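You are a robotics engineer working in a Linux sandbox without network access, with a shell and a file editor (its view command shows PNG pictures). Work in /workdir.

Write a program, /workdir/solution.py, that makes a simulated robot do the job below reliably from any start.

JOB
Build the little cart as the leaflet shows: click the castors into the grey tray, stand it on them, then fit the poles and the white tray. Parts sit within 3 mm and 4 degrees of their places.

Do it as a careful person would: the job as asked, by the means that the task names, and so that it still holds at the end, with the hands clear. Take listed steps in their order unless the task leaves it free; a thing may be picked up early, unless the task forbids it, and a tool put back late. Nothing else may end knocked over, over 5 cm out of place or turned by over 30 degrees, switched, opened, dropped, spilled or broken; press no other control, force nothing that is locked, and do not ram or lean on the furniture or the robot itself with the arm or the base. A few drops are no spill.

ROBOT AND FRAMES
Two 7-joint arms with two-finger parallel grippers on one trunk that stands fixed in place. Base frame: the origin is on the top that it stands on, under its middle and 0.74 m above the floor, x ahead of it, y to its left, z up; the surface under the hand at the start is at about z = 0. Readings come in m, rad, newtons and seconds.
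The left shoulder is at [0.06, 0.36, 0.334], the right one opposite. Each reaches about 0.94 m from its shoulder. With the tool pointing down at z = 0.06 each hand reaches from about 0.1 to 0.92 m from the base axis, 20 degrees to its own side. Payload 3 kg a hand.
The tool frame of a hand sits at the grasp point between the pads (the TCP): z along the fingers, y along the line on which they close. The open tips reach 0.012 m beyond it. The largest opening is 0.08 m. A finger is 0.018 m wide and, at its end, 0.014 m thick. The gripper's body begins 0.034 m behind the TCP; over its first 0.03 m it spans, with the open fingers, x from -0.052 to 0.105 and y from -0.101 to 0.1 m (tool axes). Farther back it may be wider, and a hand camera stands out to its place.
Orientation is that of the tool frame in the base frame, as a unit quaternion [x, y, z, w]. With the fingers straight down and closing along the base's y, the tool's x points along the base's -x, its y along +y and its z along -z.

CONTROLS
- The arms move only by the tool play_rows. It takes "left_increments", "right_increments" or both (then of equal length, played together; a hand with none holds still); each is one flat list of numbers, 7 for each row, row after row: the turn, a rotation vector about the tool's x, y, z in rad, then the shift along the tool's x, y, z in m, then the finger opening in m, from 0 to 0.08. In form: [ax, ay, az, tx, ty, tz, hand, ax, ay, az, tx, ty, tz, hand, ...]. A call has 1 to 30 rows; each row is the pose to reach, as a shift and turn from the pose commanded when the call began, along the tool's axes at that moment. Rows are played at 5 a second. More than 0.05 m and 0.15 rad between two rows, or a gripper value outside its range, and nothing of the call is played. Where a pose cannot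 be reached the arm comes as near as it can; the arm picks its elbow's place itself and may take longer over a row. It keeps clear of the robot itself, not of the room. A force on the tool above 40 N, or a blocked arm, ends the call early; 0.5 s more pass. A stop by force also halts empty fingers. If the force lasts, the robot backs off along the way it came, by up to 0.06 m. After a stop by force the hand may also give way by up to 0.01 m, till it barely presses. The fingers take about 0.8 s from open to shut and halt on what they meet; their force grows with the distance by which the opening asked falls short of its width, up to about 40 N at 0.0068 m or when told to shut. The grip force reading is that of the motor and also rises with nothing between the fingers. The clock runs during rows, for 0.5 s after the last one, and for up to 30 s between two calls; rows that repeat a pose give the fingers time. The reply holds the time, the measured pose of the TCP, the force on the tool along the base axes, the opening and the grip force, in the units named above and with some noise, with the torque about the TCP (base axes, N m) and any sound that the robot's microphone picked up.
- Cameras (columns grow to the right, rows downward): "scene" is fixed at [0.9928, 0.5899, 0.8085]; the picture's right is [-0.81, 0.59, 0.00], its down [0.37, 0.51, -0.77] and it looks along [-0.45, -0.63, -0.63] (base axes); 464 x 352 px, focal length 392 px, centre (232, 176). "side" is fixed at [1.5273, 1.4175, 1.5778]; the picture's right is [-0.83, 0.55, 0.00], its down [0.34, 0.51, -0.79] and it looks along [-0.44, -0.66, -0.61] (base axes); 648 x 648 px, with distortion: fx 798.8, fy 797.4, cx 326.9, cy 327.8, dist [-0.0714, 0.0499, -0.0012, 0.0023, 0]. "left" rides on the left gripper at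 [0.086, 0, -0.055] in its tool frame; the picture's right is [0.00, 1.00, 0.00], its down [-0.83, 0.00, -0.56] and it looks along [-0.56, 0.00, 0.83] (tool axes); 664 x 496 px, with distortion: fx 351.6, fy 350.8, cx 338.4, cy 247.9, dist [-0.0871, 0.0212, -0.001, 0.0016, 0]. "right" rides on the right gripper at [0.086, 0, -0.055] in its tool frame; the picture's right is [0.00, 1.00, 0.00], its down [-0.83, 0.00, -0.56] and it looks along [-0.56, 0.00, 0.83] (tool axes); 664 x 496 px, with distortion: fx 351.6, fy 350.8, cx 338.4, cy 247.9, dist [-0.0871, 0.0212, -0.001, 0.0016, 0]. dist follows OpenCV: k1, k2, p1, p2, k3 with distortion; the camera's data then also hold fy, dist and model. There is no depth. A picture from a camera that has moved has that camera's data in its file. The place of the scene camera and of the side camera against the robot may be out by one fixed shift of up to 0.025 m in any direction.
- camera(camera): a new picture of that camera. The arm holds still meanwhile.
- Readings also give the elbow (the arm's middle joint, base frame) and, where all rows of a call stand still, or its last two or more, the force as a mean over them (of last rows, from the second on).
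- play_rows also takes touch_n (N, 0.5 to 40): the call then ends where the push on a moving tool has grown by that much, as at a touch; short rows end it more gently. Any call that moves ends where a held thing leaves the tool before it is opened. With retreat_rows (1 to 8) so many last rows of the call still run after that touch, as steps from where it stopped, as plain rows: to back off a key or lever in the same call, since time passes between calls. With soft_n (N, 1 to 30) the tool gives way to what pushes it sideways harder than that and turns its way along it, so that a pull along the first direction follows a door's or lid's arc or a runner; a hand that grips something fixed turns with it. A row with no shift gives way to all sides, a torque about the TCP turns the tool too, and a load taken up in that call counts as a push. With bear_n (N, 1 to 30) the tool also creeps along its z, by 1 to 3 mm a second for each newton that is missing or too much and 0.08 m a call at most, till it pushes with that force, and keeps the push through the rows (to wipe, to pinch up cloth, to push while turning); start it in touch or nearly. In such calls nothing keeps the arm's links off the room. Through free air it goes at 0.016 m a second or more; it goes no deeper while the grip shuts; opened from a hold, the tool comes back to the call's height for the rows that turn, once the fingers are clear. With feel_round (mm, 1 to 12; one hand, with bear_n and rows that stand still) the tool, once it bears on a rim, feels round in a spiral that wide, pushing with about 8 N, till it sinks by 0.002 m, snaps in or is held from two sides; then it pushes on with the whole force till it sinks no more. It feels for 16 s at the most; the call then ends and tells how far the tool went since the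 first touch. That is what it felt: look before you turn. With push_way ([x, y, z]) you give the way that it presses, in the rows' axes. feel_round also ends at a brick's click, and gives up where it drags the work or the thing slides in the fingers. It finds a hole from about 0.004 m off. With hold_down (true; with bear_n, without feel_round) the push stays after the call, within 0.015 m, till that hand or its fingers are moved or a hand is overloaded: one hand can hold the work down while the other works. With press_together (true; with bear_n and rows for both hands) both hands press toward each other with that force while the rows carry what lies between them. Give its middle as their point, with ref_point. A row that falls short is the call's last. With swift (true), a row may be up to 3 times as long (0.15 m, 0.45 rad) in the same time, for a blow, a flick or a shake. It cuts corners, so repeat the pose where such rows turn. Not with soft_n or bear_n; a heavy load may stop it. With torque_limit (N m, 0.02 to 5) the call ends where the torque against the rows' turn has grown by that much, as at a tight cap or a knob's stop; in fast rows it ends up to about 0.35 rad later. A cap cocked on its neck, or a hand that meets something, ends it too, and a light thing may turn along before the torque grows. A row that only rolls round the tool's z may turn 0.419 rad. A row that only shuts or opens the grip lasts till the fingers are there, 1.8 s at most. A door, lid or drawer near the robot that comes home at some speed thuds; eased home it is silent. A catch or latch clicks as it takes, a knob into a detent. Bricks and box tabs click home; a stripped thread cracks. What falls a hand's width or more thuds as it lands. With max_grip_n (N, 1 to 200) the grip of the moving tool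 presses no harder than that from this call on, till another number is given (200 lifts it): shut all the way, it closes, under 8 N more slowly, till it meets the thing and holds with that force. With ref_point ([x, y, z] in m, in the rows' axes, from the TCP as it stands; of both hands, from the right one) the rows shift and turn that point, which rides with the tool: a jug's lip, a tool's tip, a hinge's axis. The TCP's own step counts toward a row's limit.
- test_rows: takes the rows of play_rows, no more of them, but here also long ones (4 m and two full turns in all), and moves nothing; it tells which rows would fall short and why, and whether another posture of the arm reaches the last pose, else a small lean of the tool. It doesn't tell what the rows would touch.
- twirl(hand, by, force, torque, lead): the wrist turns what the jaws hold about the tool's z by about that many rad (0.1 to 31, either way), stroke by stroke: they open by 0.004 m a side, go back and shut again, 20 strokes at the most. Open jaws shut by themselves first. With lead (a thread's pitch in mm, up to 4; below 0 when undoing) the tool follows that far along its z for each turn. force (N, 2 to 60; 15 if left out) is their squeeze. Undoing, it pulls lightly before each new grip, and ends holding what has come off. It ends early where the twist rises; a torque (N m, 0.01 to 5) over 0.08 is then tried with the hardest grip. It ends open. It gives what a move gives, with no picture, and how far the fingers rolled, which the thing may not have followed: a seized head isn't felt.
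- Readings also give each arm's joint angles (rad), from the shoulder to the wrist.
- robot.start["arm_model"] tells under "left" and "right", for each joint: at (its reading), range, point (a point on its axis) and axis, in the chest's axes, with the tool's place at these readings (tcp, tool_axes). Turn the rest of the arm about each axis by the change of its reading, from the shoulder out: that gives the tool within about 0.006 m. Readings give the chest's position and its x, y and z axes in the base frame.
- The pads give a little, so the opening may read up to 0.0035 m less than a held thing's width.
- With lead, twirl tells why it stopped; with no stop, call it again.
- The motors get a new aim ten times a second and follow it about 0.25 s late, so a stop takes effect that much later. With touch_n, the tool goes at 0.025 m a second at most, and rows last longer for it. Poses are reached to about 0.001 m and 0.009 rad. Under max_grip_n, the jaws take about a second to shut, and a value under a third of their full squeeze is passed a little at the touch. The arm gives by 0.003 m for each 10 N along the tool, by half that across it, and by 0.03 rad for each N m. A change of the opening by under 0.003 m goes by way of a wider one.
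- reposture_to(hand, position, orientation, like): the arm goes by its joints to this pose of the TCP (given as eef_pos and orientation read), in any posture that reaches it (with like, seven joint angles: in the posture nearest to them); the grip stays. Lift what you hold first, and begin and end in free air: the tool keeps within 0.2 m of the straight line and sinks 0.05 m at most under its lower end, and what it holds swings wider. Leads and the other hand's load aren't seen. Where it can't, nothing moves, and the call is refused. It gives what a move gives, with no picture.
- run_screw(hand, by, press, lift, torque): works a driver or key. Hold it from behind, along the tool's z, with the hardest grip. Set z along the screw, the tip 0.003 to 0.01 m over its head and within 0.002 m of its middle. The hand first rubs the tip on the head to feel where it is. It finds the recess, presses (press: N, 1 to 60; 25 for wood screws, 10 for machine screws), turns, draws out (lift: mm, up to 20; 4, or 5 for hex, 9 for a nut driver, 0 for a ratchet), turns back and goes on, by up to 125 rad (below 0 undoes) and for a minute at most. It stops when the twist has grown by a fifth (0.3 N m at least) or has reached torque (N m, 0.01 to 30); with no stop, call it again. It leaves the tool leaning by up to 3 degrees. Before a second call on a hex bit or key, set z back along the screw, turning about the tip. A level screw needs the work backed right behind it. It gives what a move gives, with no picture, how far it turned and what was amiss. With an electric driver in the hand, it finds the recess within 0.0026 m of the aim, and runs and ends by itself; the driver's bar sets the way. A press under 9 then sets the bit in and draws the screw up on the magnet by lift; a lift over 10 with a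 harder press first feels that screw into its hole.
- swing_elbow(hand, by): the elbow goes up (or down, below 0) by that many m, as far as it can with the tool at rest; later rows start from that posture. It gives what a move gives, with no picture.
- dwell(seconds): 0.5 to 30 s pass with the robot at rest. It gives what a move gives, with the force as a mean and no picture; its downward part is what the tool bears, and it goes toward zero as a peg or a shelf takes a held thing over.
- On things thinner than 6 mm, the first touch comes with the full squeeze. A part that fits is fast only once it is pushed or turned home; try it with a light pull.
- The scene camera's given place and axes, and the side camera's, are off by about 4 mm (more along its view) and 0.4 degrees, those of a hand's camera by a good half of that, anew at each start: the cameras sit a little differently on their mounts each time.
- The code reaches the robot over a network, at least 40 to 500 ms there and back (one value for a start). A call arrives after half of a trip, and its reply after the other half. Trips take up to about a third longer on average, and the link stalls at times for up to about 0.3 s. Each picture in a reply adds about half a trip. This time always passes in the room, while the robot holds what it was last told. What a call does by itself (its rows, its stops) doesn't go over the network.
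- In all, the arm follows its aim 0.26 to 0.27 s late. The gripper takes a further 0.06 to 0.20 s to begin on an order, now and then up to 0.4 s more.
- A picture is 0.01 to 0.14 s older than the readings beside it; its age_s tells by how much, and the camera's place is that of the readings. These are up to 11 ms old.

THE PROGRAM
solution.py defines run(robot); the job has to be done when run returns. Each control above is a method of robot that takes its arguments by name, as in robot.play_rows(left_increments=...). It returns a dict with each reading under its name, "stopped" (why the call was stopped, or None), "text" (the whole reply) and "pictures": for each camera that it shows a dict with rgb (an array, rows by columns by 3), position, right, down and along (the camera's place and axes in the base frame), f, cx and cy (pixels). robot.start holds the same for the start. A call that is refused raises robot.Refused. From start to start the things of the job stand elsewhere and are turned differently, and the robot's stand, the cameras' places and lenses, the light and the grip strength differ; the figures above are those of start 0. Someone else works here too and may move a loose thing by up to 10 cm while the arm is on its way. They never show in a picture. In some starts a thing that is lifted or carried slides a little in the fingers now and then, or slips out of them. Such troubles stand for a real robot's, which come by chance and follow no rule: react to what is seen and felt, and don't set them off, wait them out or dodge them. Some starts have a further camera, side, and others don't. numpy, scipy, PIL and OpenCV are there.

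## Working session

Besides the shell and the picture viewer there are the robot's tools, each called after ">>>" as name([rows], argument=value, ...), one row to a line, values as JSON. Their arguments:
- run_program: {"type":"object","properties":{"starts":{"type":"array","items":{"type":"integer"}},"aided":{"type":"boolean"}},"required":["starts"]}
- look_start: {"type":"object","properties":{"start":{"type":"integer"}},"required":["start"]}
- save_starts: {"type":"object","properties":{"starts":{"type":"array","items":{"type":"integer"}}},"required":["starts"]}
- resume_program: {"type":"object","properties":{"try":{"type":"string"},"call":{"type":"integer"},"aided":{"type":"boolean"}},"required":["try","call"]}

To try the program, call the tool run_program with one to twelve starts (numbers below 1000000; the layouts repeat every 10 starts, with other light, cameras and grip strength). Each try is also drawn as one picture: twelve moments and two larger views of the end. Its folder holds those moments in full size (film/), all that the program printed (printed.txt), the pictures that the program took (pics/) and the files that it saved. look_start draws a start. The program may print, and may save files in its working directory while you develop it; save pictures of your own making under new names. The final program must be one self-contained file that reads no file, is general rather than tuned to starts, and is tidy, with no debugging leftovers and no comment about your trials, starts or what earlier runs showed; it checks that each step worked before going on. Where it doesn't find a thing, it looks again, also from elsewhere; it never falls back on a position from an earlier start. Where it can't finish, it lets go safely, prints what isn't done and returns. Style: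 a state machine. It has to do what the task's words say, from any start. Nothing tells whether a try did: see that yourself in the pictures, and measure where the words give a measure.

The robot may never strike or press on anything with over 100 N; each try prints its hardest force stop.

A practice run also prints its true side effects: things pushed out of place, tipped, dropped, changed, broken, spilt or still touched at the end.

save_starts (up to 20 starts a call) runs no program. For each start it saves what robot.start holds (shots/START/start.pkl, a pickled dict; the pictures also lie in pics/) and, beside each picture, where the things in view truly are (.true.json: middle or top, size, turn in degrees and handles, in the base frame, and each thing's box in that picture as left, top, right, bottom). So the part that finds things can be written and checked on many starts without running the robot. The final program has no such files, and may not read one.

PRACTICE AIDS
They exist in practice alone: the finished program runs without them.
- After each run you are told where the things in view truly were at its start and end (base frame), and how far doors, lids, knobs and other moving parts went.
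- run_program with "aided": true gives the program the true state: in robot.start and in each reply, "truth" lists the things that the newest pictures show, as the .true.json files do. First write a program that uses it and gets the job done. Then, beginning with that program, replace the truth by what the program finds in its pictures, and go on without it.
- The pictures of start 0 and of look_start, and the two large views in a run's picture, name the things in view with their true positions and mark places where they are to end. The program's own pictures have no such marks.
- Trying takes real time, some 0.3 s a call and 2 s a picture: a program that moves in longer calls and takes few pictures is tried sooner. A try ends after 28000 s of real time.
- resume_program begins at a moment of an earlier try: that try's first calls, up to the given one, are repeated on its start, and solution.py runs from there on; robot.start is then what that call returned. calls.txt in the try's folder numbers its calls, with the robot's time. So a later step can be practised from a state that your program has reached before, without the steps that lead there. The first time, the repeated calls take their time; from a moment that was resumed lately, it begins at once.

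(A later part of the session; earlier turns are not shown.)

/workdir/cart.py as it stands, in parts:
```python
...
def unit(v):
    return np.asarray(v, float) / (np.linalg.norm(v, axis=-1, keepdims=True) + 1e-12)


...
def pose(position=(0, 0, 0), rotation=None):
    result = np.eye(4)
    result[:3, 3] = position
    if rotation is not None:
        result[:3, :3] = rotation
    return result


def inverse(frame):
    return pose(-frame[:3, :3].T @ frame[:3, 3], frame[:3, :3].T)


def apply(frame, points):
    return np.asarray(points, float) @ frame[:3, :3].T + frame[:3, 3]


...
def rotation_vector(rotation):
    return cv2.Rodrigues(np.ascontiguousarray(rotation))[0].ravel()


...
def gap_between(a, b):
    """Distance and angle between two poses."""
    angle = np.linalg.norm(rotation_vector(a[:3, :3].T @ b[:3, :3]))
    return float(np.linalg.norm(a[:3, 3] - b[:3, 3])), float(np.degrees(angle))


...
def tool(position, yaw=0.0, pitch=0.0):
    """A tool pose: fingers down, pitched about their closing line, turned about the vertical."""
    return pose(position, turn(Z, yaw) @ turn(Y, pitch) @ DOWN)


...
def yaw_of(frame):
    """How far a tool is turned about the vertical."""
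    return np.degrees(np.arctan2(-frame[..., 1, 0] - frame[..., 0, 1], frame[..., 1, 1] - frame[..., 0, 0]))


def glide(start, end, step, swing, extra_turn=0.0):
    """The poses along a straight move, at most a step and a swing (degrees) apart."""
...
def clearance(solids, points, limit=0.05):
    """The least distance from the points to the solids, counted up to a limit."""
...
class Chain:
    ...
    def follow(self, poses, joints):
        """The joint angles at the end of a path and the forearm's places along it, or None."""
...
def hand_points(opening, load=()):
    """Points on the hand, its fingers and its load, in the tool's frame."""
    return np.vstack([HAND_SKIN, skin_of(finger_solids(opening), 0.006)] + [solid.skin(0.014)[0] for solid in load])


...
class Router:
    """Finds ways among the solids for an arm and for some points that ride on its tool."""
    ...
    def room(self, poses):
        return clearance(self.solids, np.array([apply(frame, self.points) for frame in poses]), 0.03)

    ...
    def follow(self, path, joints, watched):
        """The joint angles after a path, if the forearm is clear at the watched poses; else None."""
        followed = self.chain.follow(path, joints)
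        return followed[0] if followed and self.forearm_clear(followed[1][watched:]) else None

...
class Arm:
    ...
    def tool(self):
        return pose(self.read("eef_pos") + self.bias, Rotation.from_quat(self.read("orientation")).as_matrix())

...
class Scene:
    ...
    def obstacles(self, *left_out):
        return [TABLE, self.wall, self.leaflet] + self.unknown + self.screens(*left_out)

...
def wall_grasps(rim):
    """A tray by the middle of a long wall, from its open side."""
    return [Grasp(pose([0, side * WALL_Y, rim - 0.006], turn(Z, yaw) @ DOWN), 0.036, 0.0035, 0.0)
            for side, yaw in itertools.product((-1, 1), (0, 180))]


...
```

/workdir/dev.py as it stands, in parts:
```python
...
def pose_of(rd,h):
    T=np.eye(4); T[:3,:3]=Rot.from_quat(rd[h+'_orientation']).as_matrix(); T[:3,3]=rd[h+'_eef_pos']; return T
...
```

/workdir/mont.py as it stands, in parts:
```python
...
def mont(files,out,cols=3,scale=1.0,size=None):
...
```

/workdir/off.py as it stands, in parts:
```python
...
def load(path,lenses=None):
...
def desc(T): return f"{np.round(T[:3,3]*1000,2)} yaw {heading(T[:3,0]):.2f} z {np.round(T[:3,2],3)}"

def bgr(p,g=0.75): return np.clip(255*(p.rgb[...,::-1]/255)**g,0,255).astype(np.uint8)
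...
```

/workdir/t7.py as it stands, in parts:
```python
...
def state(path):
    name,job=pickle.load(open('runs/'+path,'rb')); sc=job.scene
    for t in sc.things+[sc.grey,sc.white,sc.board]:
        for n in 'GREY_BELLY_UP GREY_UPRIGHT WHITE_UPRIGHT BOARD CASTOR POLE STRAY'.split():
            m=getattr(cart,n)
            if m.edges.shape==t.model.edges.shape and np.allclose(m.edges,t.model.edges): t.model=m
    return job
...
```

View /workdir/v/a.png

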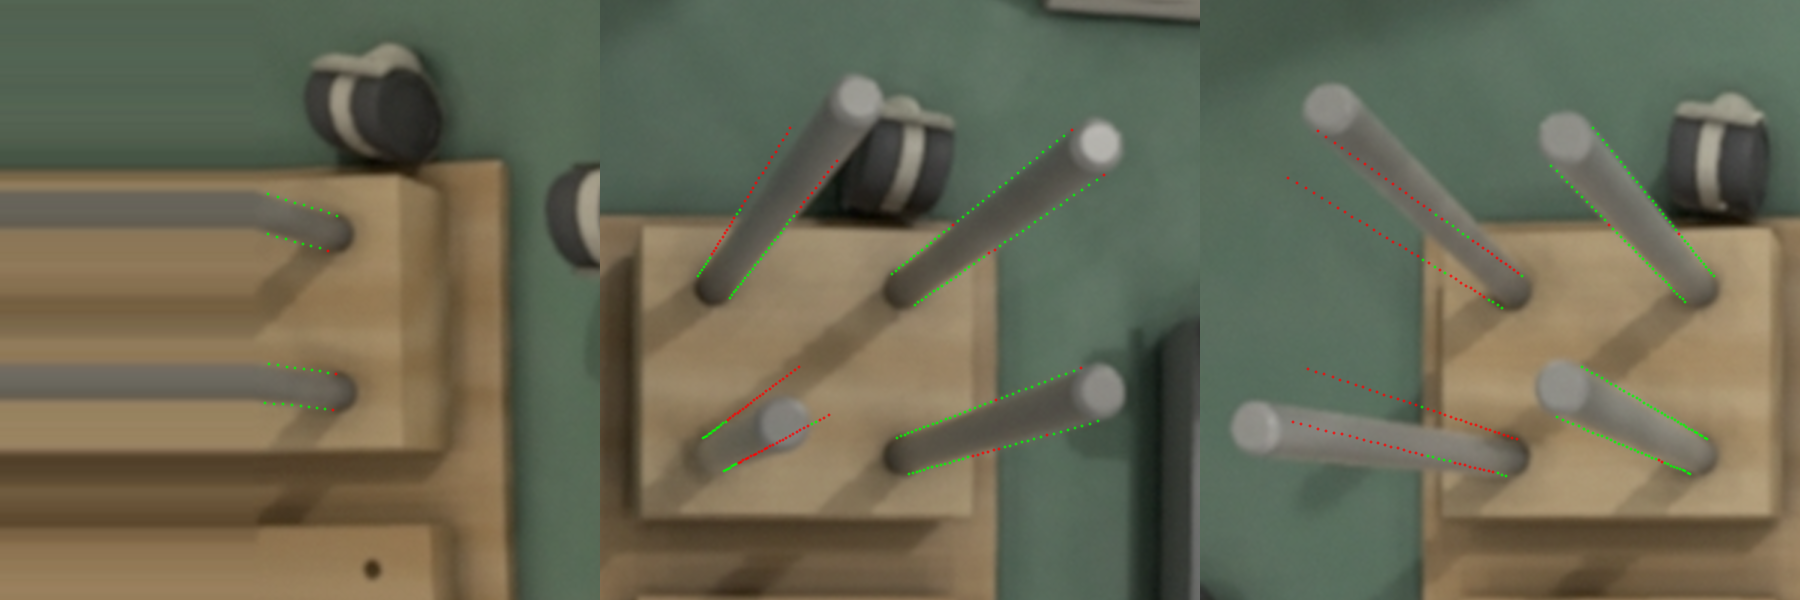

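```bash
cd /workdir; cat > t6.py <<'E'
from t7 import *
for run,st in (('020_start4','state114'),('020_start2','state97'),('020_start3','state80')):
    job=state(f'{run}/{st}.pkl')
    P,L=load(run,{'left':job.left.lens,'right':job.right.lens})
    print(run,[ (np.round(l.correction[:3,3]*1000,1),np.degrees(rotation_vector(l.correction[:3,:3])).round(2)) for l in L.values()])
    for i,p in enumerate(P[:14]):
        if i>3: continue
        B=job.scene.board.frame
        f,s=fit(BOARD,B,[p],FLAT,0.004)
        print(i,p.hand,p.data.get('age_s'),round(s,2),desc(f)[:45], np.round((np.array(p.data['position'])-apply(dev.pose_of(p.rd,p.hand),CAMERA_AT))*1000,1),round(gap_between(p.tool@pose(rotation=np.column_stack([[0,1,0],unit([-.83,0,-.56]),CAMERA_LOOKS])),p.given)[1],2))
P,L=load('014_start2')
print([(i,p.tag) for i,p in enumerate(P)])
mont([bgr(p) for p in P[:4]],'v/a.png',2)
E
python t6.py
```

```text
020_start4 [(array([-0. ,  1. , -3.8]), array([0.11, 0.11, 0.03])), (array([ 0.7, -1.2, -0.5]), array([ 0.23, -0.12, -0.14]))]
0 left 0.052 0.84 [ 511.01 -403.31    0.13] yaw 0.21 z [-0.  0. [-0.1 -0.6 -0.9] 0.18
1 left 0.023 0.0 [ 510.11 -403.27    0.09] yaw 0.17 z [-0.  0. [-0.2 -0.5 -0.6] 0.21
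2 right 0.025 0.69 [ 509.52 -402.7     0.17] yaw -0.09 z [-0.  0 [-0.4 -0.2  0.3] 0.31
3 right 0.044 0.64 [ 509.35 -404.14    0.11] yaw 0.21 z [-0.  0. [-0.4 -0.2  0.2] 0.29
020_start2 [(array([-0.1,  1.2,  1.5]), array([0.15, 0.02, 0.03])), (array([-2.8,  0.5, -3.2]), array([-0.03, -0.05, -0.1 ]))]
0 left 0.026 0.82 [ 512.47 -404.66    0.27] yaw 0.40 z [-0. -0. [ 0.9 -0.1 -0.9] 0.23
1 left 0.03 0.0 [ 510.8  -403.04    0.23] yaw -0.15 z [-0. -0 [ 0.5  0.1 -1.3] 0.22
2 right 0.034 0.72 [ 510.43 -402.81    0.3 ] yaw -0.03 z [-0. -0 [0.4 0.4 0.3] 0.29
3 right 0.031 0.67 [ 510.94 -402.99    0.27] yaw 0.01 z [-0. -0. [0.7 0.2 0.3] 0.15
020_start3 [(array([-0.3, -0.4, -1.2]), array([-0.06, -0.03, -0.09])), (array([ 1.2,  0.2, -0.9]), array([0.28, 0.02, 0.04]))]
0 left 0.053 0.94 [ 510.04 -402.32    0.31] yaw -0.19 z [-0. -0 [-0.2  0.3 -0.8] 0.25
1 left 0.043 0.0 [ 510.16 -402.84    0.3 ] yaw -0.09 z [-0. -0 [-0.5  0.6 -0.6] 0.29
2 right 0.049 0.82 [ 510.58 -402.43    0.38] yaw 0.02 z [-0. -0. [-0.1  0.1  0.5] 0.22
3 right 0.022 0.81 [ 509.57 -402.76    0.37] yaw -0.37 z [-0.  0 [-0.2  0.4  0.1] 0.21
[(0, 'socket'), (1, 'socket'), (2, 'pover0'), (3, 'pover0'), (4, 'plift0'), (5, 'phover0'), (6, 'pin0'), (7, 'pover1'), (8, 'pover1'), (9, 'plift1'), (10, 'phover1'), (11, 'pin1'), (12, 'pover2'), (13, 'pover2'), (14, 'plift2'), (15, 'phover2'), (16, 'pin2'), (17, 'pover3'), (18, 'pover3'), (19, 'plift3'), (20, 'phover3'), (21, 'pin3')]
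```

View /workdir/v/a.png

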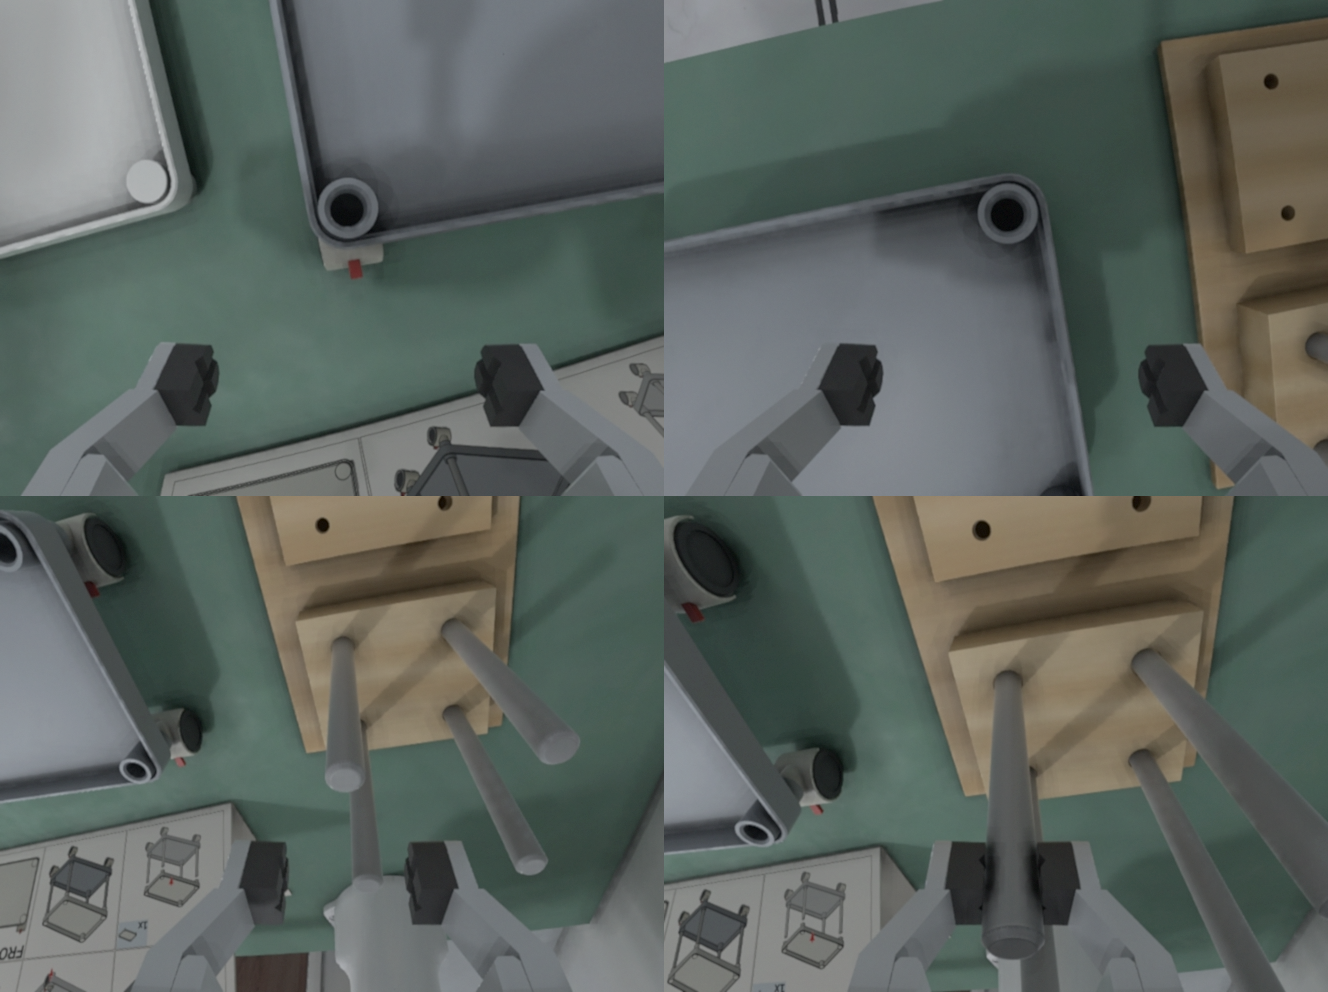

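```bash
cd /workdir; cat > t8.py <<'E'
from t7 import *
for run,st,pic in (('020_start2','state108',0),):
    job=state(f'{run}/{st}.pkl'); scene,grey,taker=job.scene,job.scene.grey,job.left
    grasp = max(wall_grasps(GREY_RIM), key=lambda g: (grey.frame @ g.frame)[0, 3] - 0.01 * (grey.frame @ g.frame)[2, 0])
    T=grey.frame @ grasp.frame @ pose([0, 0, -0.2]) @ pose(inverse(grasp.frame)[:3, 3] * Y)
    print(grey.frame,T,taker.aim,taker.joints,job.right.joints,sep='\n')
    r=Router(taker,hand_points(0.08),[s for s in scene.obstacles() if s is not UNKNOWN and s.half[2]!=UNKNOWN.half[2]])
    for ex in (0,360,-360):
        path=glide(taker.aim,T,0.03,6,ex); q=taker.joints
        for k,p in enumerate(path):
            f=taker.chain.follow([p],q)
            if f is None: print(ex,'fail at',k,len(path),q); break
            q=f[0]
        else: print(ex,'ok',q,r.room(path),clearance(r.solids,f[1],0.2))
    print(yaw_of(taker.aim),yaw_of(T))
E
python t8.py
```

```text
[[ 0.0008  1.      0.007   0.48  ]
 [ 0.0058 -0.0071  1.      0.04  ]
 [ 1.     -0.0008 -0.0058  0.2952]
 [ 0.      0.      0.      1.    ]]
[[-0.0008  1.     -0.007   0.4813]
 [-0.0058 -0.0071 -1.      0.228 ]
 [-1.     -0.0008  0.0058  0.2941]
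 [ 0.      0.      0.      1.    ]]
[[-0.7074  0.7068  0.001   0.4501]
 [ 0.7068  0.7074  0.0009  0.43  ]
 [-0.0001  0.0013 -1.      0.3801]
 [ 0.      0.      0.      1.    ]]
[-0.052 -0.51  -0.108  2.447 -0.059  1.199 -0.909]
[ 1.166  0.017 -0.745  2.553  1.941  1.349 -2.606]
0 ok [ 1.0467  0.2297 -1.2726  2.4902  1.5009  1.8805 -2.5936] 0.03 0.06620118539619368
360 fail at 43 55 [-2.1905 -1.6599  1.3022  1.5007  0.6085  2.9726  2.0169]
-360 fail at 39 70 [ 2.0199 -1.0115 -1.211   2.3    -1.2724  2.2577 -3.5877]
-44.97670545794211 -90.3587357958163
```

```bash
cd /workdir && ls && wc -l src/*.py && cat build.sh go.sh devrun.py ed.py t7.py && cat src/a_geometry.py src/b_models.py
```

```text
__pycache__
build.sh
cart.py
cart_run.py
dev.py
devrig.py
devrun.py
ed.py
exp_full.py
go.sh
heat.py
last.sh
lst.py
mont.py
off.py
pics
runs
setbacks
shots
solution.py
src
start0
t1.py
t2.py
t3.py
t4.py
t5.py
t6.py
t7.py
t8.py
t9.py
v
  224 src/a_geometry.py
  197 src/b_models.py
  217 src/c_pictures.py
  131 src/d_search.py
  286 src/e_arms.py
  183 src/f_scene.py
  160 src/g_planning.py
  405 src/h_job.py
 1803 total
cd /workdir && cat src/*.py > cart.py
# go.sh [statefile]: freeze the sources and write a dev solution.py
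cd /workdir; sh build.sh; python -c "import cart" && cp cart.py cart_run.py
if [ -n "$1" ]; then printf "import sys; sys.path.insert(0,'/workdir')\nimport devrun\ndef run(robot): devrun.resume(robot,'/workdir/runs/$1')\n" > solution.py
else printf "import sys; sys.path.insert(0,'/workdir')\nimport devrun\ndef run(robot): devrun.run(robot)\n" > solution.py; fi
"""dev entry: runs cart.Job under the Spy, tracing states and fits"""
import sys; sys.path.insert(0,'/workdir')
from devrig import *
import importlib.util, shutil, traceback
def load_cart():
    shutil.copy('/workdir/cart_run.py','cart_used.py')
    spec=importlib.util.spec_from_file_location('cart','cart_used.py'); m=importlib.util.module_from_spec(spec); sys.modules['cart']=m; spec.loader.exec_module(m); return m
STATES='survey calibrate_cameras fetch_castor fetch_grey_tray fetch_pole fetch_white_tray hand_over place inspect recover give_up'.split()
def instrument(cart,spy,job):
    t0=time.time(); cart.Job.MOST_SETBACKS=int(open('/workdir/setbacks').read())
    def wrap(name):
        f=getattr(cart.Job,name)
        def g(self):
            spy.tag=name; print(f'== {name} call {spy.calls} t {spy.rd["t"]:.0f} real {time.time()-t0:.0f} cpu {time.process_time():.0f}',flush=True)
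            rig=job.rig; r=rig.robot; rd=rig.reading; rig.robot=None; rig.reading={k:v for k,v in rd.items() if k!='pictures'}
            ov=job.overview; job.overview=ov if not job.calibrated else []; pickle.dump((name,job),open(f"state{spy.calls}.pkl","wb")); job.overview=ov; rig.robot=r; rig.reading=rd
            return f(self)
        g.__name__=name; setattr(cart.Job,name,g)
    for n in STATES:
        if hasattr(cart.Job,n): wrap(n)
    cf=cart.Scene.confirm; fit=cart.fit; last=[]
    def fit2(*a,**k):
        r=fit(*a,**k); last.append(round(r[1],2)); return r
    cart.fit=fit2
    def confirm(self,thing,pictures,*a,**k):
        last.clear(); b=thing.frame; r=cf(self,thing,pictures,*a,**k); d,ang=cart.gap_between(b,thing.frame)
        if spy.tag!='survey' or thing.kind not in('pole','castor'): print(f'    fit {thing.kind} pic{spy.n-1} {last} moved {d*1000:.1f} {ang:.1f} -> {desc(thing.frame)}')
        return r
    cart.Scene.confirm=confirm
def run(robot):
    cart=load_cart(); spy=Spy(robot,False); job=cart.Job(spy); instrument(cart,spy,job); job.run()
    print('END t',spy.rd['t'])
def resume(robot,path):
    cart=load_cart(); spy=Spy(robot,False); name,job=pickle.load(open(path,'rb')); job.rig.robot=spy; job.rig.call('dwell',seconds=0.5)
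    sc=job.scene
    for t in sc.things+[sc.grey,sc.white,sc.board]:
        for n in 'GREY_BELLY_UP GREY_UPRIGHT WHITE_UPRIGHT BOARD CASTOR POLE STRAY'.split():
            m=getattr(cart,n)
            if m.edges.shape==t.model.edges.shape and np.allclose(m.edges,t.model.edges): t.model=m
    instrument(cart,spy,job); job.run(getattr(job,name)); print('END t',spy.rd['t'])
def sub(path,a,b,count=1):
    path='/workdir/src/'+path; s=open(path).read(); assert a in s,(path,a); open(path,'w').write(s.replace(a,b,count))
def between(path,a,b,new):
    path='/workdir/src/'+path; s=open(path).read(); i=s.index(a); j=s.index(b,i) if b else len(s); open(path,'w').write(s[:i]+new+s[j:])
A,B,C,D,E,F,G,H='a_geometry.py b_models.py c_pictures.py d_search.py e_arms.py f_scene.py g_planning.py h_job.py'.split()
from off import *
import sys
sys.modules['cart']=cart
def state(path):
    name,job=pickle.load(open('runs/'+path,'rb')); sc=job.scene
    for t in sc.things+[sc.grey,sc.white,sc.board]:
        for n in 'GREY_BELLY_UP GREY_UPRIGHT WHITE_UPRIGHT BOARD CASTOR POLE STRAY'.split():
            m=getattr(cart,n)
            if m.edges.shape==t.model.edges.shape and np.allclose(m.edges,t.model.edges): t.model=m
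    return job
def show(job,arm,part):
    t=time.time(); pl=job.planner(arm,part); t1=time.time(); plan=pl.choose(part.frame)
    print(arm.side,part.kind,part.centre,part.frame[:3,2],'time',round(t1-t,1),round(time.time()-t1,1),[len(x) for x in pl.tiers],len(pl.grasps))
    if plan:
        a,b=part.frame@plan.grasp.frame,seat_frame(plan.seat)@plan.grasp.frame
        print('   tilts',round(tilt(a)),round(tilt(b)),'yaws',round(yaw_of(a)),round(yaw_of(b)),plan.grasp[1:],'seat',getattr(plan.seat.carrier,'kind',None),seat_frame(plan.seat)[:3,3],seat_frame(plan.seat)[:3,2])
    return plan
if __name__=='__main__':
    job=state('019_start0/state131.pkl')
    for part in job.scene.on(None,'castor')+job.scene.on(job.scene.board,'castor'):
        for k in range(3):
            plan=show(job,job.right,part)
            if not plan or plan.seat.carrier is job.scene.grey: break
            part.put(seat_frame(plan.seat),plan.seat.carrier)
"""Build the little cart: castors into the grey tray, turn it over, poles, white tray.

The parts are found by fitting models of them to the pictures of the hand cameras.  Moves
are planned against those models, and a state machine checks each step before the next.
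Lengths are in metres and angles in degrees, unless a name or a docstring says otherwise.
"""
import copy
import itertools
from collections import namedtuple
from functools import cached_property

import cv2
import numpy as np
from scipy.spatial.transform import Rotation


class Trouble(Exception):
    """A step did not go as planned."""


# ---------------------------------------------------------------------------- geometry

X, Y, Z = np.eye(3)
MM = 0.001
DOWN = np.diag([-1.0, 1.0, -1.0])


def unit(v):
    return np.asarray(v, float) / (np.linalg.norm(v, axis=-1, keepdims=True) + 1e-12)


def turn(axis, degrees):
    return cv2.Rodrigues(unit(axis) * np.radians(degrees))[0]


def pose(position=(0, 0, 0), rotation=None):
    result = np.eye(4)
    result[:3, 3] = position
    if rotation is not None:
        result[:3, :3] = rotation
    return result


def inverse(frame):
    return pose(-frame[:3, :3].T @ frame[:3, 3], frame[:3, :3].T)


def apply(frame, points):
    return np.asarray(points, float) @ frame[:3, :3].T + frame[:3, 3]


def shifted(frame, shift):
    return pose(frame[:3, 3] + shift, frame[:3, :3])


def twist(values):
    """The pose given by a shift and a rotation vector (rad)."""
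    return pose(values[:3], cv2.Rodrigues(np.array(values[3:6], float))[0])


def rotation_vector(rotation):
    return cv2.Rodrigues(np.ascontiguousarray(rotation))[0].ravel()


def angle_between(a, b):
    return float(np.degrees(np.arccos(np.clip(unit(a) @ unit(b), -1, 1))))


def gap_between(a, b):
    """Distance and angle between two poses."""
    angle = np.linalg.norm(rotation_vector(a[:3, :3].T @ b[:3, :3]))
    return float(np.linalg.norm(a[:3, 3] - b[:3, 3])), float(np.degrees(angle))


def heading(vector):
    return float(np.degrees(np.arctan2(vector[1], vector[0])))


def wrapped(degrees, period=360.0):
    return (degrees + period / 2) % period - period / 2


def axes(z, x_hint=None):
    """The rotation whose z is given and whose x lies nearest to the hint."""
    z = unit(z)
    if x_hint is None:
        x_hint = X if abs(z[0]) < 0.9 else Y
    y = unit(np.cross(z, x_hint))
    return np.column_stack([np.cross(y, z), y, z])


def tool(position, yaw=0.0, pitch=0.0):
    """A tool pose: fingers down, pitched about their closing line, turned about the vertical."""
    return pose(position, turn(Z, yaw) @ turn(Y, pitch) @ DOWN)


def tilt(frame):
    """How far a tool leans from fingers down."""
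    return angle_between(frame[:3, 2], -Z)


def yaw_of(frame):
    """How far a tool is turned about the vertical."""
    return np.degrees(np.arctan2(-frame[..., 1, 0] - frame[..., 0, 1], frame[..., 1, 1] - frame[..., 0, 0]))


def glide(start, end, step, swing, extra_turn=0.0):
    """The poses along a straight move, at most a step and a swing (degrees) apart."""
    lean, end_lean = (rotation_vector(turn(Z, -yaw_of(frame)) @ frame[:3, :3] @ DOWN) for frame in (start, end))
    yaw, spin = yaw_of(start), wrapped(yaw_of(end) - yaw_of(start)) + extra_turn
    way = end[:3, 3] - start[:3, 3]
    angle = np.hypot(spin, np.degrees(np.linalg.norm(end_lean - lean)))
    count = int(np.ceil(max(np.linalg.norm(way) / step, angle / swing, 1)))
    return [pose(start[:3, 3] + share * way,
                 turn(Z, yaw + share * spin) @ cv2.Rodrigues(lean + share * (end_lean - lean))[0] @ DOWN)
            for share in np.arange(1, count + 1) / count]


class Solid:
    """A box, or a rod along its own z, for lines of sight and for clearances."""

    def __init__(self, frame, half, is_rod=False):
        self.frame, self.half, self.is_rod = frame, np.array(half, float), is_rod

    def moved(self, frame):
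        return Solid(frame @ self.frame, self.half, self.is_rod)

    @cached_property
    def bounds(self):
        reach = np.abs(self.frame[:3, :3]) @ self.half
        return np.array([self.frame[:3, 3] - reach, self.frame[:3, 3] + reach])

    def distance(self, points):
        local = np.abs((points - self.frame[:3, 3]) @ self.frame[:3, :3])
        if self.is_rod:
            over = np.stack([np.hypot(local[..., 0], local[..., 1]), local[..., 2]], -1) - self.half[1:]
        else:
            over = local - self.half
        return np.linalg.norm(np.maximum(over, 0), axis=-1) + np.minimum(over.max(-1), 0)

    def hides(self, eye, points, grown=0.0):
        """Which of the points lie behind this solid, seen from the eye."""
        half = np.maximum(self.half + grown, 1e-5)
        start = (eye - self.frame[:3, 3]) @ self.frame[:3, :3]
        ray = (points - eye) @ self.frame[:3, :3] + 1e-12
        a, b = (-half - start) / ray, (half - start) / ray
        enter, leave = np.minimum(a, b), np.maximum(a, b)
        if not self.is_rod:
            enter, leave = enter.max(-1), leave.min(-1)
            return (enter < leave) & (enter < 1) & (leave > 0)
        square = (ray[..., :2] ** 2).sum(-1)
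        middle = -(ray[..., :2] * start[..., :2]).sum(-1) / square
        spread = middle ** 2 - ((start[..., :2] ** 2).sum(-1) - half[0] ** 2) / square
        root = np.sqrt(np.maximum(spread, 0))
        enter, leave = np.maximum(enter[..., 2], middle - root), np.minimum(leave[..., 2], middle + root)
        return (spread > 0) & (enter < leave) & (enter < 1) & (leave > 0)

    def skin(self, spacing):
        """Points that cover the surface, and their outward normals."""
        def spread(half):
            return np.linspace(-half, half, int(np.ceil(2 * half / spacing)) + 1)

        points, normals = [], []
        if self.is_rod:
            radius, half = self.half[1:]
            for r, heights, on_end in [(radius, spread(half), False)] + [
                    (r, (-half, half), True) for r in np.arange(radius - spacing / 2, 0, -spacing)]:
                around = np.linspace(0, 2 * np.pi, max(4, int(2 * np.pi * r / spacing)), endpoint=False)
                for a, z in itertools.product(around, heights):
                    points.append([r * np.cos(a), r * np.sin(a), z])
                    normals.append(Z * np.sign(z) if on_end else [np.cos(a), np.sin(a), 0])
        else:
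            for k, side in itertools.product(range(3), (-1, 1)):
                ranges = [[side * h] if i == k else spread(h) for i, h in enumerate(self.half)]
                face = list(itertools.product(*ranges))
                points += face
                normals += [side * np.eye(3)[k]] * len(face)
        return apply(self.frame, points), np.array(normals) @ self.frame[:3, :3].T


def box(xs, ys, zs):
    """A box from its ranges in mm."""
    ranges = np.array([xs, ys, zs], float) * MM
    return Solid(pose(ranges.mean(1)), np.abs(ranges[:, 1] - ranges[:, 0]) / 2)


def rod(a, b, radius):
    """A rod from its ends and radius in mm."""
    a, b = np.array(a, float) * MM, np.array(b, float) * MM
    return Solid(pose((a + b) / 2, axes(b - a)), [radius * MM, radius * MM, np.linalg.norm(b - a) / 2], True)


def hidden(solids, eye, points, grown=0.0):
    """Which of the points lie behind one of the solids, seen from the eye."""
    result, sights = np.zeros(len(points), bool), unit(points - eye)
    for solid in solids:
        centre = solid.frame[:3, 3] - eye
        beside = centre @ centre - np.linalg.norm(solid.half + abs(grown)) ** 2
        near = np.flatnonzero(sights @ centre > (np.sqrt(beside) if beside > 0 else -np.inf))
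        if len(near):
            result[near] |= solid.hides(eye, points[near], grown)
    return result


def skin_of(solids, spacing):
    return np.vstack([solid.skin(spacing)[0] for solid in solids])


def clearance(solids, points, limit=0.05):
    """The least distance from the points to the solids, counted up to a limit."""
    points = points.reshape(-1, 3)
    columns = np.ascontiguousarray(points.T)
    bounds = np.array([solid.bounds for solid in solids])
    gaps = np.maximum(bounds[:, 0] - columns.max(1), columns.min(1) - bounds[:, 1]).max(1)
    for k in np.argsort(gaps):
        reach = max(limit, 0)
        if gaps[k] > reach:
            break
        near = ((columns > bounds[k, 0, :, None] - reach) & (columns < bounds[k, 1, :, None] + reach)).all(0)
        if near.any():
            limit = min(limit, solids[k].distance(points[near]).min())
    return limit


# ------------------------------------------------------------------------------ models
# An edge is a set of rows: point, tangent, outward direction, and whether the outward side
# is the brighter (1), the darker (-1) or either (0).  Shapes are written in mm.

def ring(centre, axis, radius, shade=0, arc=(0, 360), spacing=2.0, x_hint=None):
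    count = max(3, int(np.radians(arc[1] - arc[0]) * radius / spacing))
    a = np.radians(arc[0] + (np.arange(count) + 0.5) / count * (arc[1] - arc[0]))
    frame = axes(axis, x_hint)
    outward = np.column_stack([np.cos(a), np.sin(a), 0 * a]) @ frame.T
    points = (np.array(centre) + radius * outward) * MM
    return np.column_stack([points, np.cross(frame[:, 2], outward), outward, np.full(count, shade)])


def line(a, b, outward, shade=0, spacing=6.0):
    a, b = np.array(a, float), np.array(b, float)
    count = max(2, int(np.linalg.norm(b - a) / spacing))
    points = (a + ((np.arange(count) + 0.5) / count)[:, None] * (b - a)) * MM
    return np.column_stack([points, np.tile(np.r_[unit(b - a), unit(outward), shade], (count, 1))])


def outline(xs, ys, z, corner=0.0, shade=0, spacing=6.0):
    """A level rectangle with rounded corners."""
    edges = []
    for x, side in zip(xs, (-X, X)):
        edges.append(line((x, ys[0] + corner, z), (x, ys[1] - corner, z), side, shade, spacing))
    for y, side in zip(ys, (-Y, Y)):
        edges.append(line((xs[0] + corner, y, z), (xs[1] - corner, y, z), side, shade, spacing))
    if corner:
        for (i, j), start in zip(((1, 1), (0, 1), (0, 0), (1, 0)), range(0, 360, 90)):
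            centre = (xs[i] + corner * (1 - 2 * i), ys[j] + corner * (1 - 2 * j), z)
            edges.append(ring(centre, Z, corner, shade, (start, start + 90), spacing / 2))
    return np.vstack(edges)


class Model:
    """The solids of a thing, its fixed edges, and the rods whose flanks show as edges.

    A flank is (rod, shade, lowest z, highest z).  The screens are what hides an edge.
    """

    def __init__(self, solids, edges, flanks=(), spacing=2.0, screens=None):
        self.solids, self.edges, self.flanks, self.spacing = solids, np.vstack(edges), flanks, spacing
        self.screens = solids if screens is None else screens

    def at(self, frame):
        return [solid.moved(frame) for solid in self.solids]

    def seen_from(self, eye):
        """The edges that show from a point given in the model's own frame."""
        edges = [self.edges]
        for solid, shade, lowest, highest in self.flanks:
            centre, axis, (radius, half) = solid.frame[:3, 3], solid.frame[:3, 2], solid.half[1:]
            toward = (eye - centre) - ((eye - centre) @ axis) * axis
            cosine = radius / (np.linalg.norm(toward) + 1e-9)
            for side in (-1, 1) if cosine < 0.9 else ():
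                outward = cosine * unit(toward) + side * np.sqrt(1 - cosine ** 2) * np.cross(axis, unit(toward))
                ends = [(centre + radius * outward + end * half * axis) / MM for end in (-1, 1)]
                flank = line(*ends, outward, shade, self.spacing)
                edges.append(flank[(flank[:, 2] > lowest * MM) & (flank[:, 2] < highest * MM)])
        edges = np.vstack(edges)
        return edges[~hidden(self.screens, eye, edges[:, :3], -0.3 * MM)]


# A tray: origin between the tops of its corner posts, z out of the open side, x along it.
CORNERS = [(-124, -79), (124, -79), (124, 79), (-124, 79)]
GREY_HEIGHT = 0.042
GREY_RIM = -0.006
GREY_BELLY = -0.030
WHITE_HEIGHT = 0.041
RIB_Y = 0.040
WALL_Y = 0.093
SOCKET_DEPTH = 0.024
WHITE_SOCKET_DEPTH = 0.020


def tray(height, rim, belly, edges):
    shell = [box((-137, 137), (-92, 92), (belly, belly + 4))]
    for side in (-1, 1):
        shell += [box((-126, 126), (92 * side, 95 * side), (belly, rim)),
                  box((137 * side, 140 * side), (-81, 81), (belly, rim)),
                  box((-100, 100), (38 * side, 42 * side), (-height, belly))]
    posts = [rod((x, y, -height), (x, y, 0), 12) for x, y in CORNERS]
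    cores = [rod((x, y, 2.5 - height), (x, y, -2.5), 12) for x, y in CORNERS]
    edges = edges + [outline((-140, 140), (-95, 95), z, 16) for z in (rim, belly)]
    return Model(shell + posts, edges, [(post, 0, -height, belly - 1) for post in posts], 2.5, shell + cores)


GREY_BELLY_UP = tray(42, -6, -30, [ring((x, y, -42), Z, 12, -1) for x, y in CORNERS]
                     + [ring((x, y, -40.7), Z, 4.2, 1, spacing=1.0) for x, y in CORNERS]
                     + [outline((-100, 100), (y - 2, y + 2), -42, 0, -1) for y in (-40, 40)])
GREY_UPRIGHT = tray(42, -6, -30, [ring((x, y, 0), Z, 12, -1) for x, y in CORNERS]
                    + [ring((x, y, -0.7), Z, 8.7, 1) for x, y in CORNERS]
                    + [outline((-137, 137), (-92, 92), -6, 13, 1)])
WHITE_UPRIGHT = tray(41, 0, -24, [ring((x, y, -1), Z, 12, -1) for x, y in CORNERS]
                     + [outline((-137, 137), (-92, 92), 0, 13, 1)])

# The parts board: origin under its middle, x from the poles' block to the castors' block.
BOARD_BLOCKS = [((-155, 155), (-95, 95), 9), ((15, 135), (-70, 70), 24), ((-140, -20), (-70, 70), 39)]
BOARD_HOLES = [(x, y) for x in (115, 35) for y in (40, -40)]
BOARD = Model([box(xs, ys, (0, z)) for xs, ys, z in BOARD_BLOCKS],
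              [outline(xs, ys, z) for xs, ys, z in BOARD_BLOCKS]
              + [ring((x, y, 24), Z, 4.65, 1, spacing=1.5) for x, y in BOARD_HOLES])

# A castor: origin in the middle of the axle, z along the stem, x toward the stem's side.
WHEEL_RADIUS = 0.0205
WHEEL_WIDTH = 0.036
SHOULDER = np.array([0.010, 0.0, 0.0265])
STEM_TIP = np.array([0.010, 0.0, 0.0385])
WHEEL = rod((0, -18, 0), (0, 18, 0), 20.5)
HOOD = rod((0, -16.9, 0), (0, 16.9, 0), 22.4)
HOOD_LIP = -5.0
NECK = rod((10, 0, 10), (10, 0, 26.5), 10)
STEM = rod((10, 0, 26.5), (10, 0, 38.5), 3.9)
TAB = box((-29.2, -16), (-3.4, 3.4), (11.2, 14.7))


def castor():
    edges = [ring((10, 0, 26.4), Z, 9.8, spacing=1.5), ring((10, 0, 38.2), Z, 3.5, spacing=0.7)]
    edges += [line((-29.2, -3.4, z), (-29.2, 3.4, z), -X, 0, 1.5) for z in (11.2, 14.7)]
    flanks = [(rod((0, -4.1, 0), (0, 4.1, 0), 19.8), 0, -30, HOOD_LIP), (HOOD, 0, HOOD_LIP, 30),
              (NECK, 0, 17, 25.5), (STEM, 0, 26.5, 37.5)]
    for side in (-1, 1):
        hub = ring((0, 4.1 * side, 0), Y, 19.8, -1, (16, 164), 1.5, X)
        hub[:, 6:9] = side * Y
        edges += [hub, ring((0, 17.55 * side, 0), Y, 20.05, 1, (16, 164), 1.5, X),
                  ring((0, 17.7 * side, 0), Y, 20, 1, (167, 373), 2, X),
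                  ring((0, 16.9 * side, 0), Y, 22.4, 0, (167, 373), 2, X)]
        edges += [line((x * side, -16.9, z), (x * side, 16.9, z), -Z, 0, 2) for x, z in ((21.83, -5.04), (20.36, -4.7))]
        edges += [line((-29.2, 3.4 * side, z), (-19, 3.4 * side, z), side * Y, 0, 1.5) for z in (11.2, 14.7)]
        flanks.append((rod((0, 4.1 * side, 0), (0, 16.5 * side, 0), 20.5), 1, -30, HOOD_LIP))
    screens = [rod((0, -17.5, 0), (0, 17.5, 0), 19.6), rod((10, 0, 10), (10, 0, 26), 9.7),
               rod((10, 0, 26), (10, 0, 38), 3.6), TAB]
    screens += [rod((x, -16.8, z), (x, 16.8, z), 17.5) for x, z in ((-3.7, 2.8), (0, 4.6), (3.7, 2.8))]
    return Model([rod((0, -18, 1), (0, 18, 1), 21.5), NECK, STEM], edges, flanks, 1.5, screens)


def castor_paint():
    """Rows of point, normal and paint on a castor: 0 is dark, 1 light, 2 either of them, 3 red."""
    def painted(solid, paint, spacing, keep):
        points, normals = solid.skin(spacing * MM)
        return np.column_stack([points, normals, np.full(len(points), paint)])[keep(points, np.abs(normals[:, 1]) > 0.9)]

    def tread(points, on_end):
        return ~on_end & (points[:, 2] < (HOOD_LIP - 1) * MM)

    def outside(points, _):
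        return HOOD.distance(points) > 0

    return np.vstack([
        painted(rod((0, -15.6, 0), (0, -6.8, 0), 20), 0, 4.5, tread),
        painted(rod((0, 6.8, 0), (0, 15.6, 0), 20), 0, 4.5, tread),
        painted(rod((0, -2, 0), (0, 2, 0), 19.5), 1, 4.5, tread),
        painted(rod((0, -17.5, 0), (0, 17.5, 0), 19.5), 0, 4.5, lambda _, on_end: on_end),
        painted(rod((0, -15, 0), (0, 15, 0), 22), 1, 4.5, lambda p, on_end: ~on_end & (p[:, 2] > (HOOD_LIP + 1) * MM)),
        painted(rod((10, 0, 10), (10, 0, 25.5), 9), 2, 4.5, outside),
        painted(rod((10, 0, 28), (10, 0, 37), 3), 2, 3.0, outside),
        painted(box((-28.5, -20), (-2.4, 2.4), (12, 14)), 3, 2.5, outside)])


CASTOR = castor()
CASTOR_PAINT = castor_paint()

# A pole: origin in its middle, z along it.
POLE_LENGTH = 0.180
POLE_RADIUS = 0.008
POLE = Model([rod((0, 0, -90), (0, 0, 90), 8)], [ring((0, 0, z), Z, 7.6, spacing=1.5) for z in (-89.6, 89.6)],
             [(rod((0, 0, -88), (0, 0, 88), 8), 0, -90, 90)], spacing=4.0)


# Where the parts sit on the board and in the grey tray, in the frames of these.
BOARD_CASTOR_SEATS = [pose(np.array([x, y, 25]) * MM, turn(X, 180)) @ pose(-SHOULDER) for x, y in BOARD_HOLES]
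BOARD_POLE_SEATS = [pose(np.array([x, y, 99]) * MM) for x in (-45, -115) for y in (40, -40)]
CART_CASTOR_SEATS = [pose([x * MM, y * MM, -GREY_HEIGHT], turn(Z, 90)) @ pose(-SHOULDER) for x, y in CORNERS]
CART_POLE_SEATS = [pose([x * MM, y * MM, POLE_LENGTH / 2 - SOCKET_DEPTH]) for x, y in CORNERS]


def finger_solids(opening):
    """The two fingers in the tool's frame."""
    inner = opening / 2 / MM
    solids = []
    for side in (-1, 1):
        solids.append(box((-9, 9), (side * inner, side * (inner + 14)), (-8, 12)))
        shank = pose(np.array([0, side * (inner + 16), -19]) * MM, turn(X, 26 * side))
        solids.append(Solid(shank, np.array([10.5, 4.5, 15]) * MM))
        solids.append(box((-11, 11), (side * (inner + 11), side * (inner + 27)), (-36, -24)))
    return solids


CAMERA_AT = np.array([0.086, 0.0, -0.055])
CAMERA_LOOKS = unit([-0.56, 0.0, 0.83])
HAND_SOLIDS = [box((-21, 21), (-101, 101), (-70, -34)), box((-29, 29), (-101, 101), (-108, -70)),
               box((-53, -21), (-19, 19), (-79, -41)), rod((25, 0, -95), (88, 0, -70), 6),
               Solid(pose(np.array([93, 0, -65]) * MM, turn(Y, -34)), np.array([13, 17, 13]) * MM),
               box((-38, 38), (-94, 0), (-150, -110)), box((-6, 6), (0, 104), (-130, -108)),
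               rod((0, 0, -108), (0, 0, -295), 47)]
```

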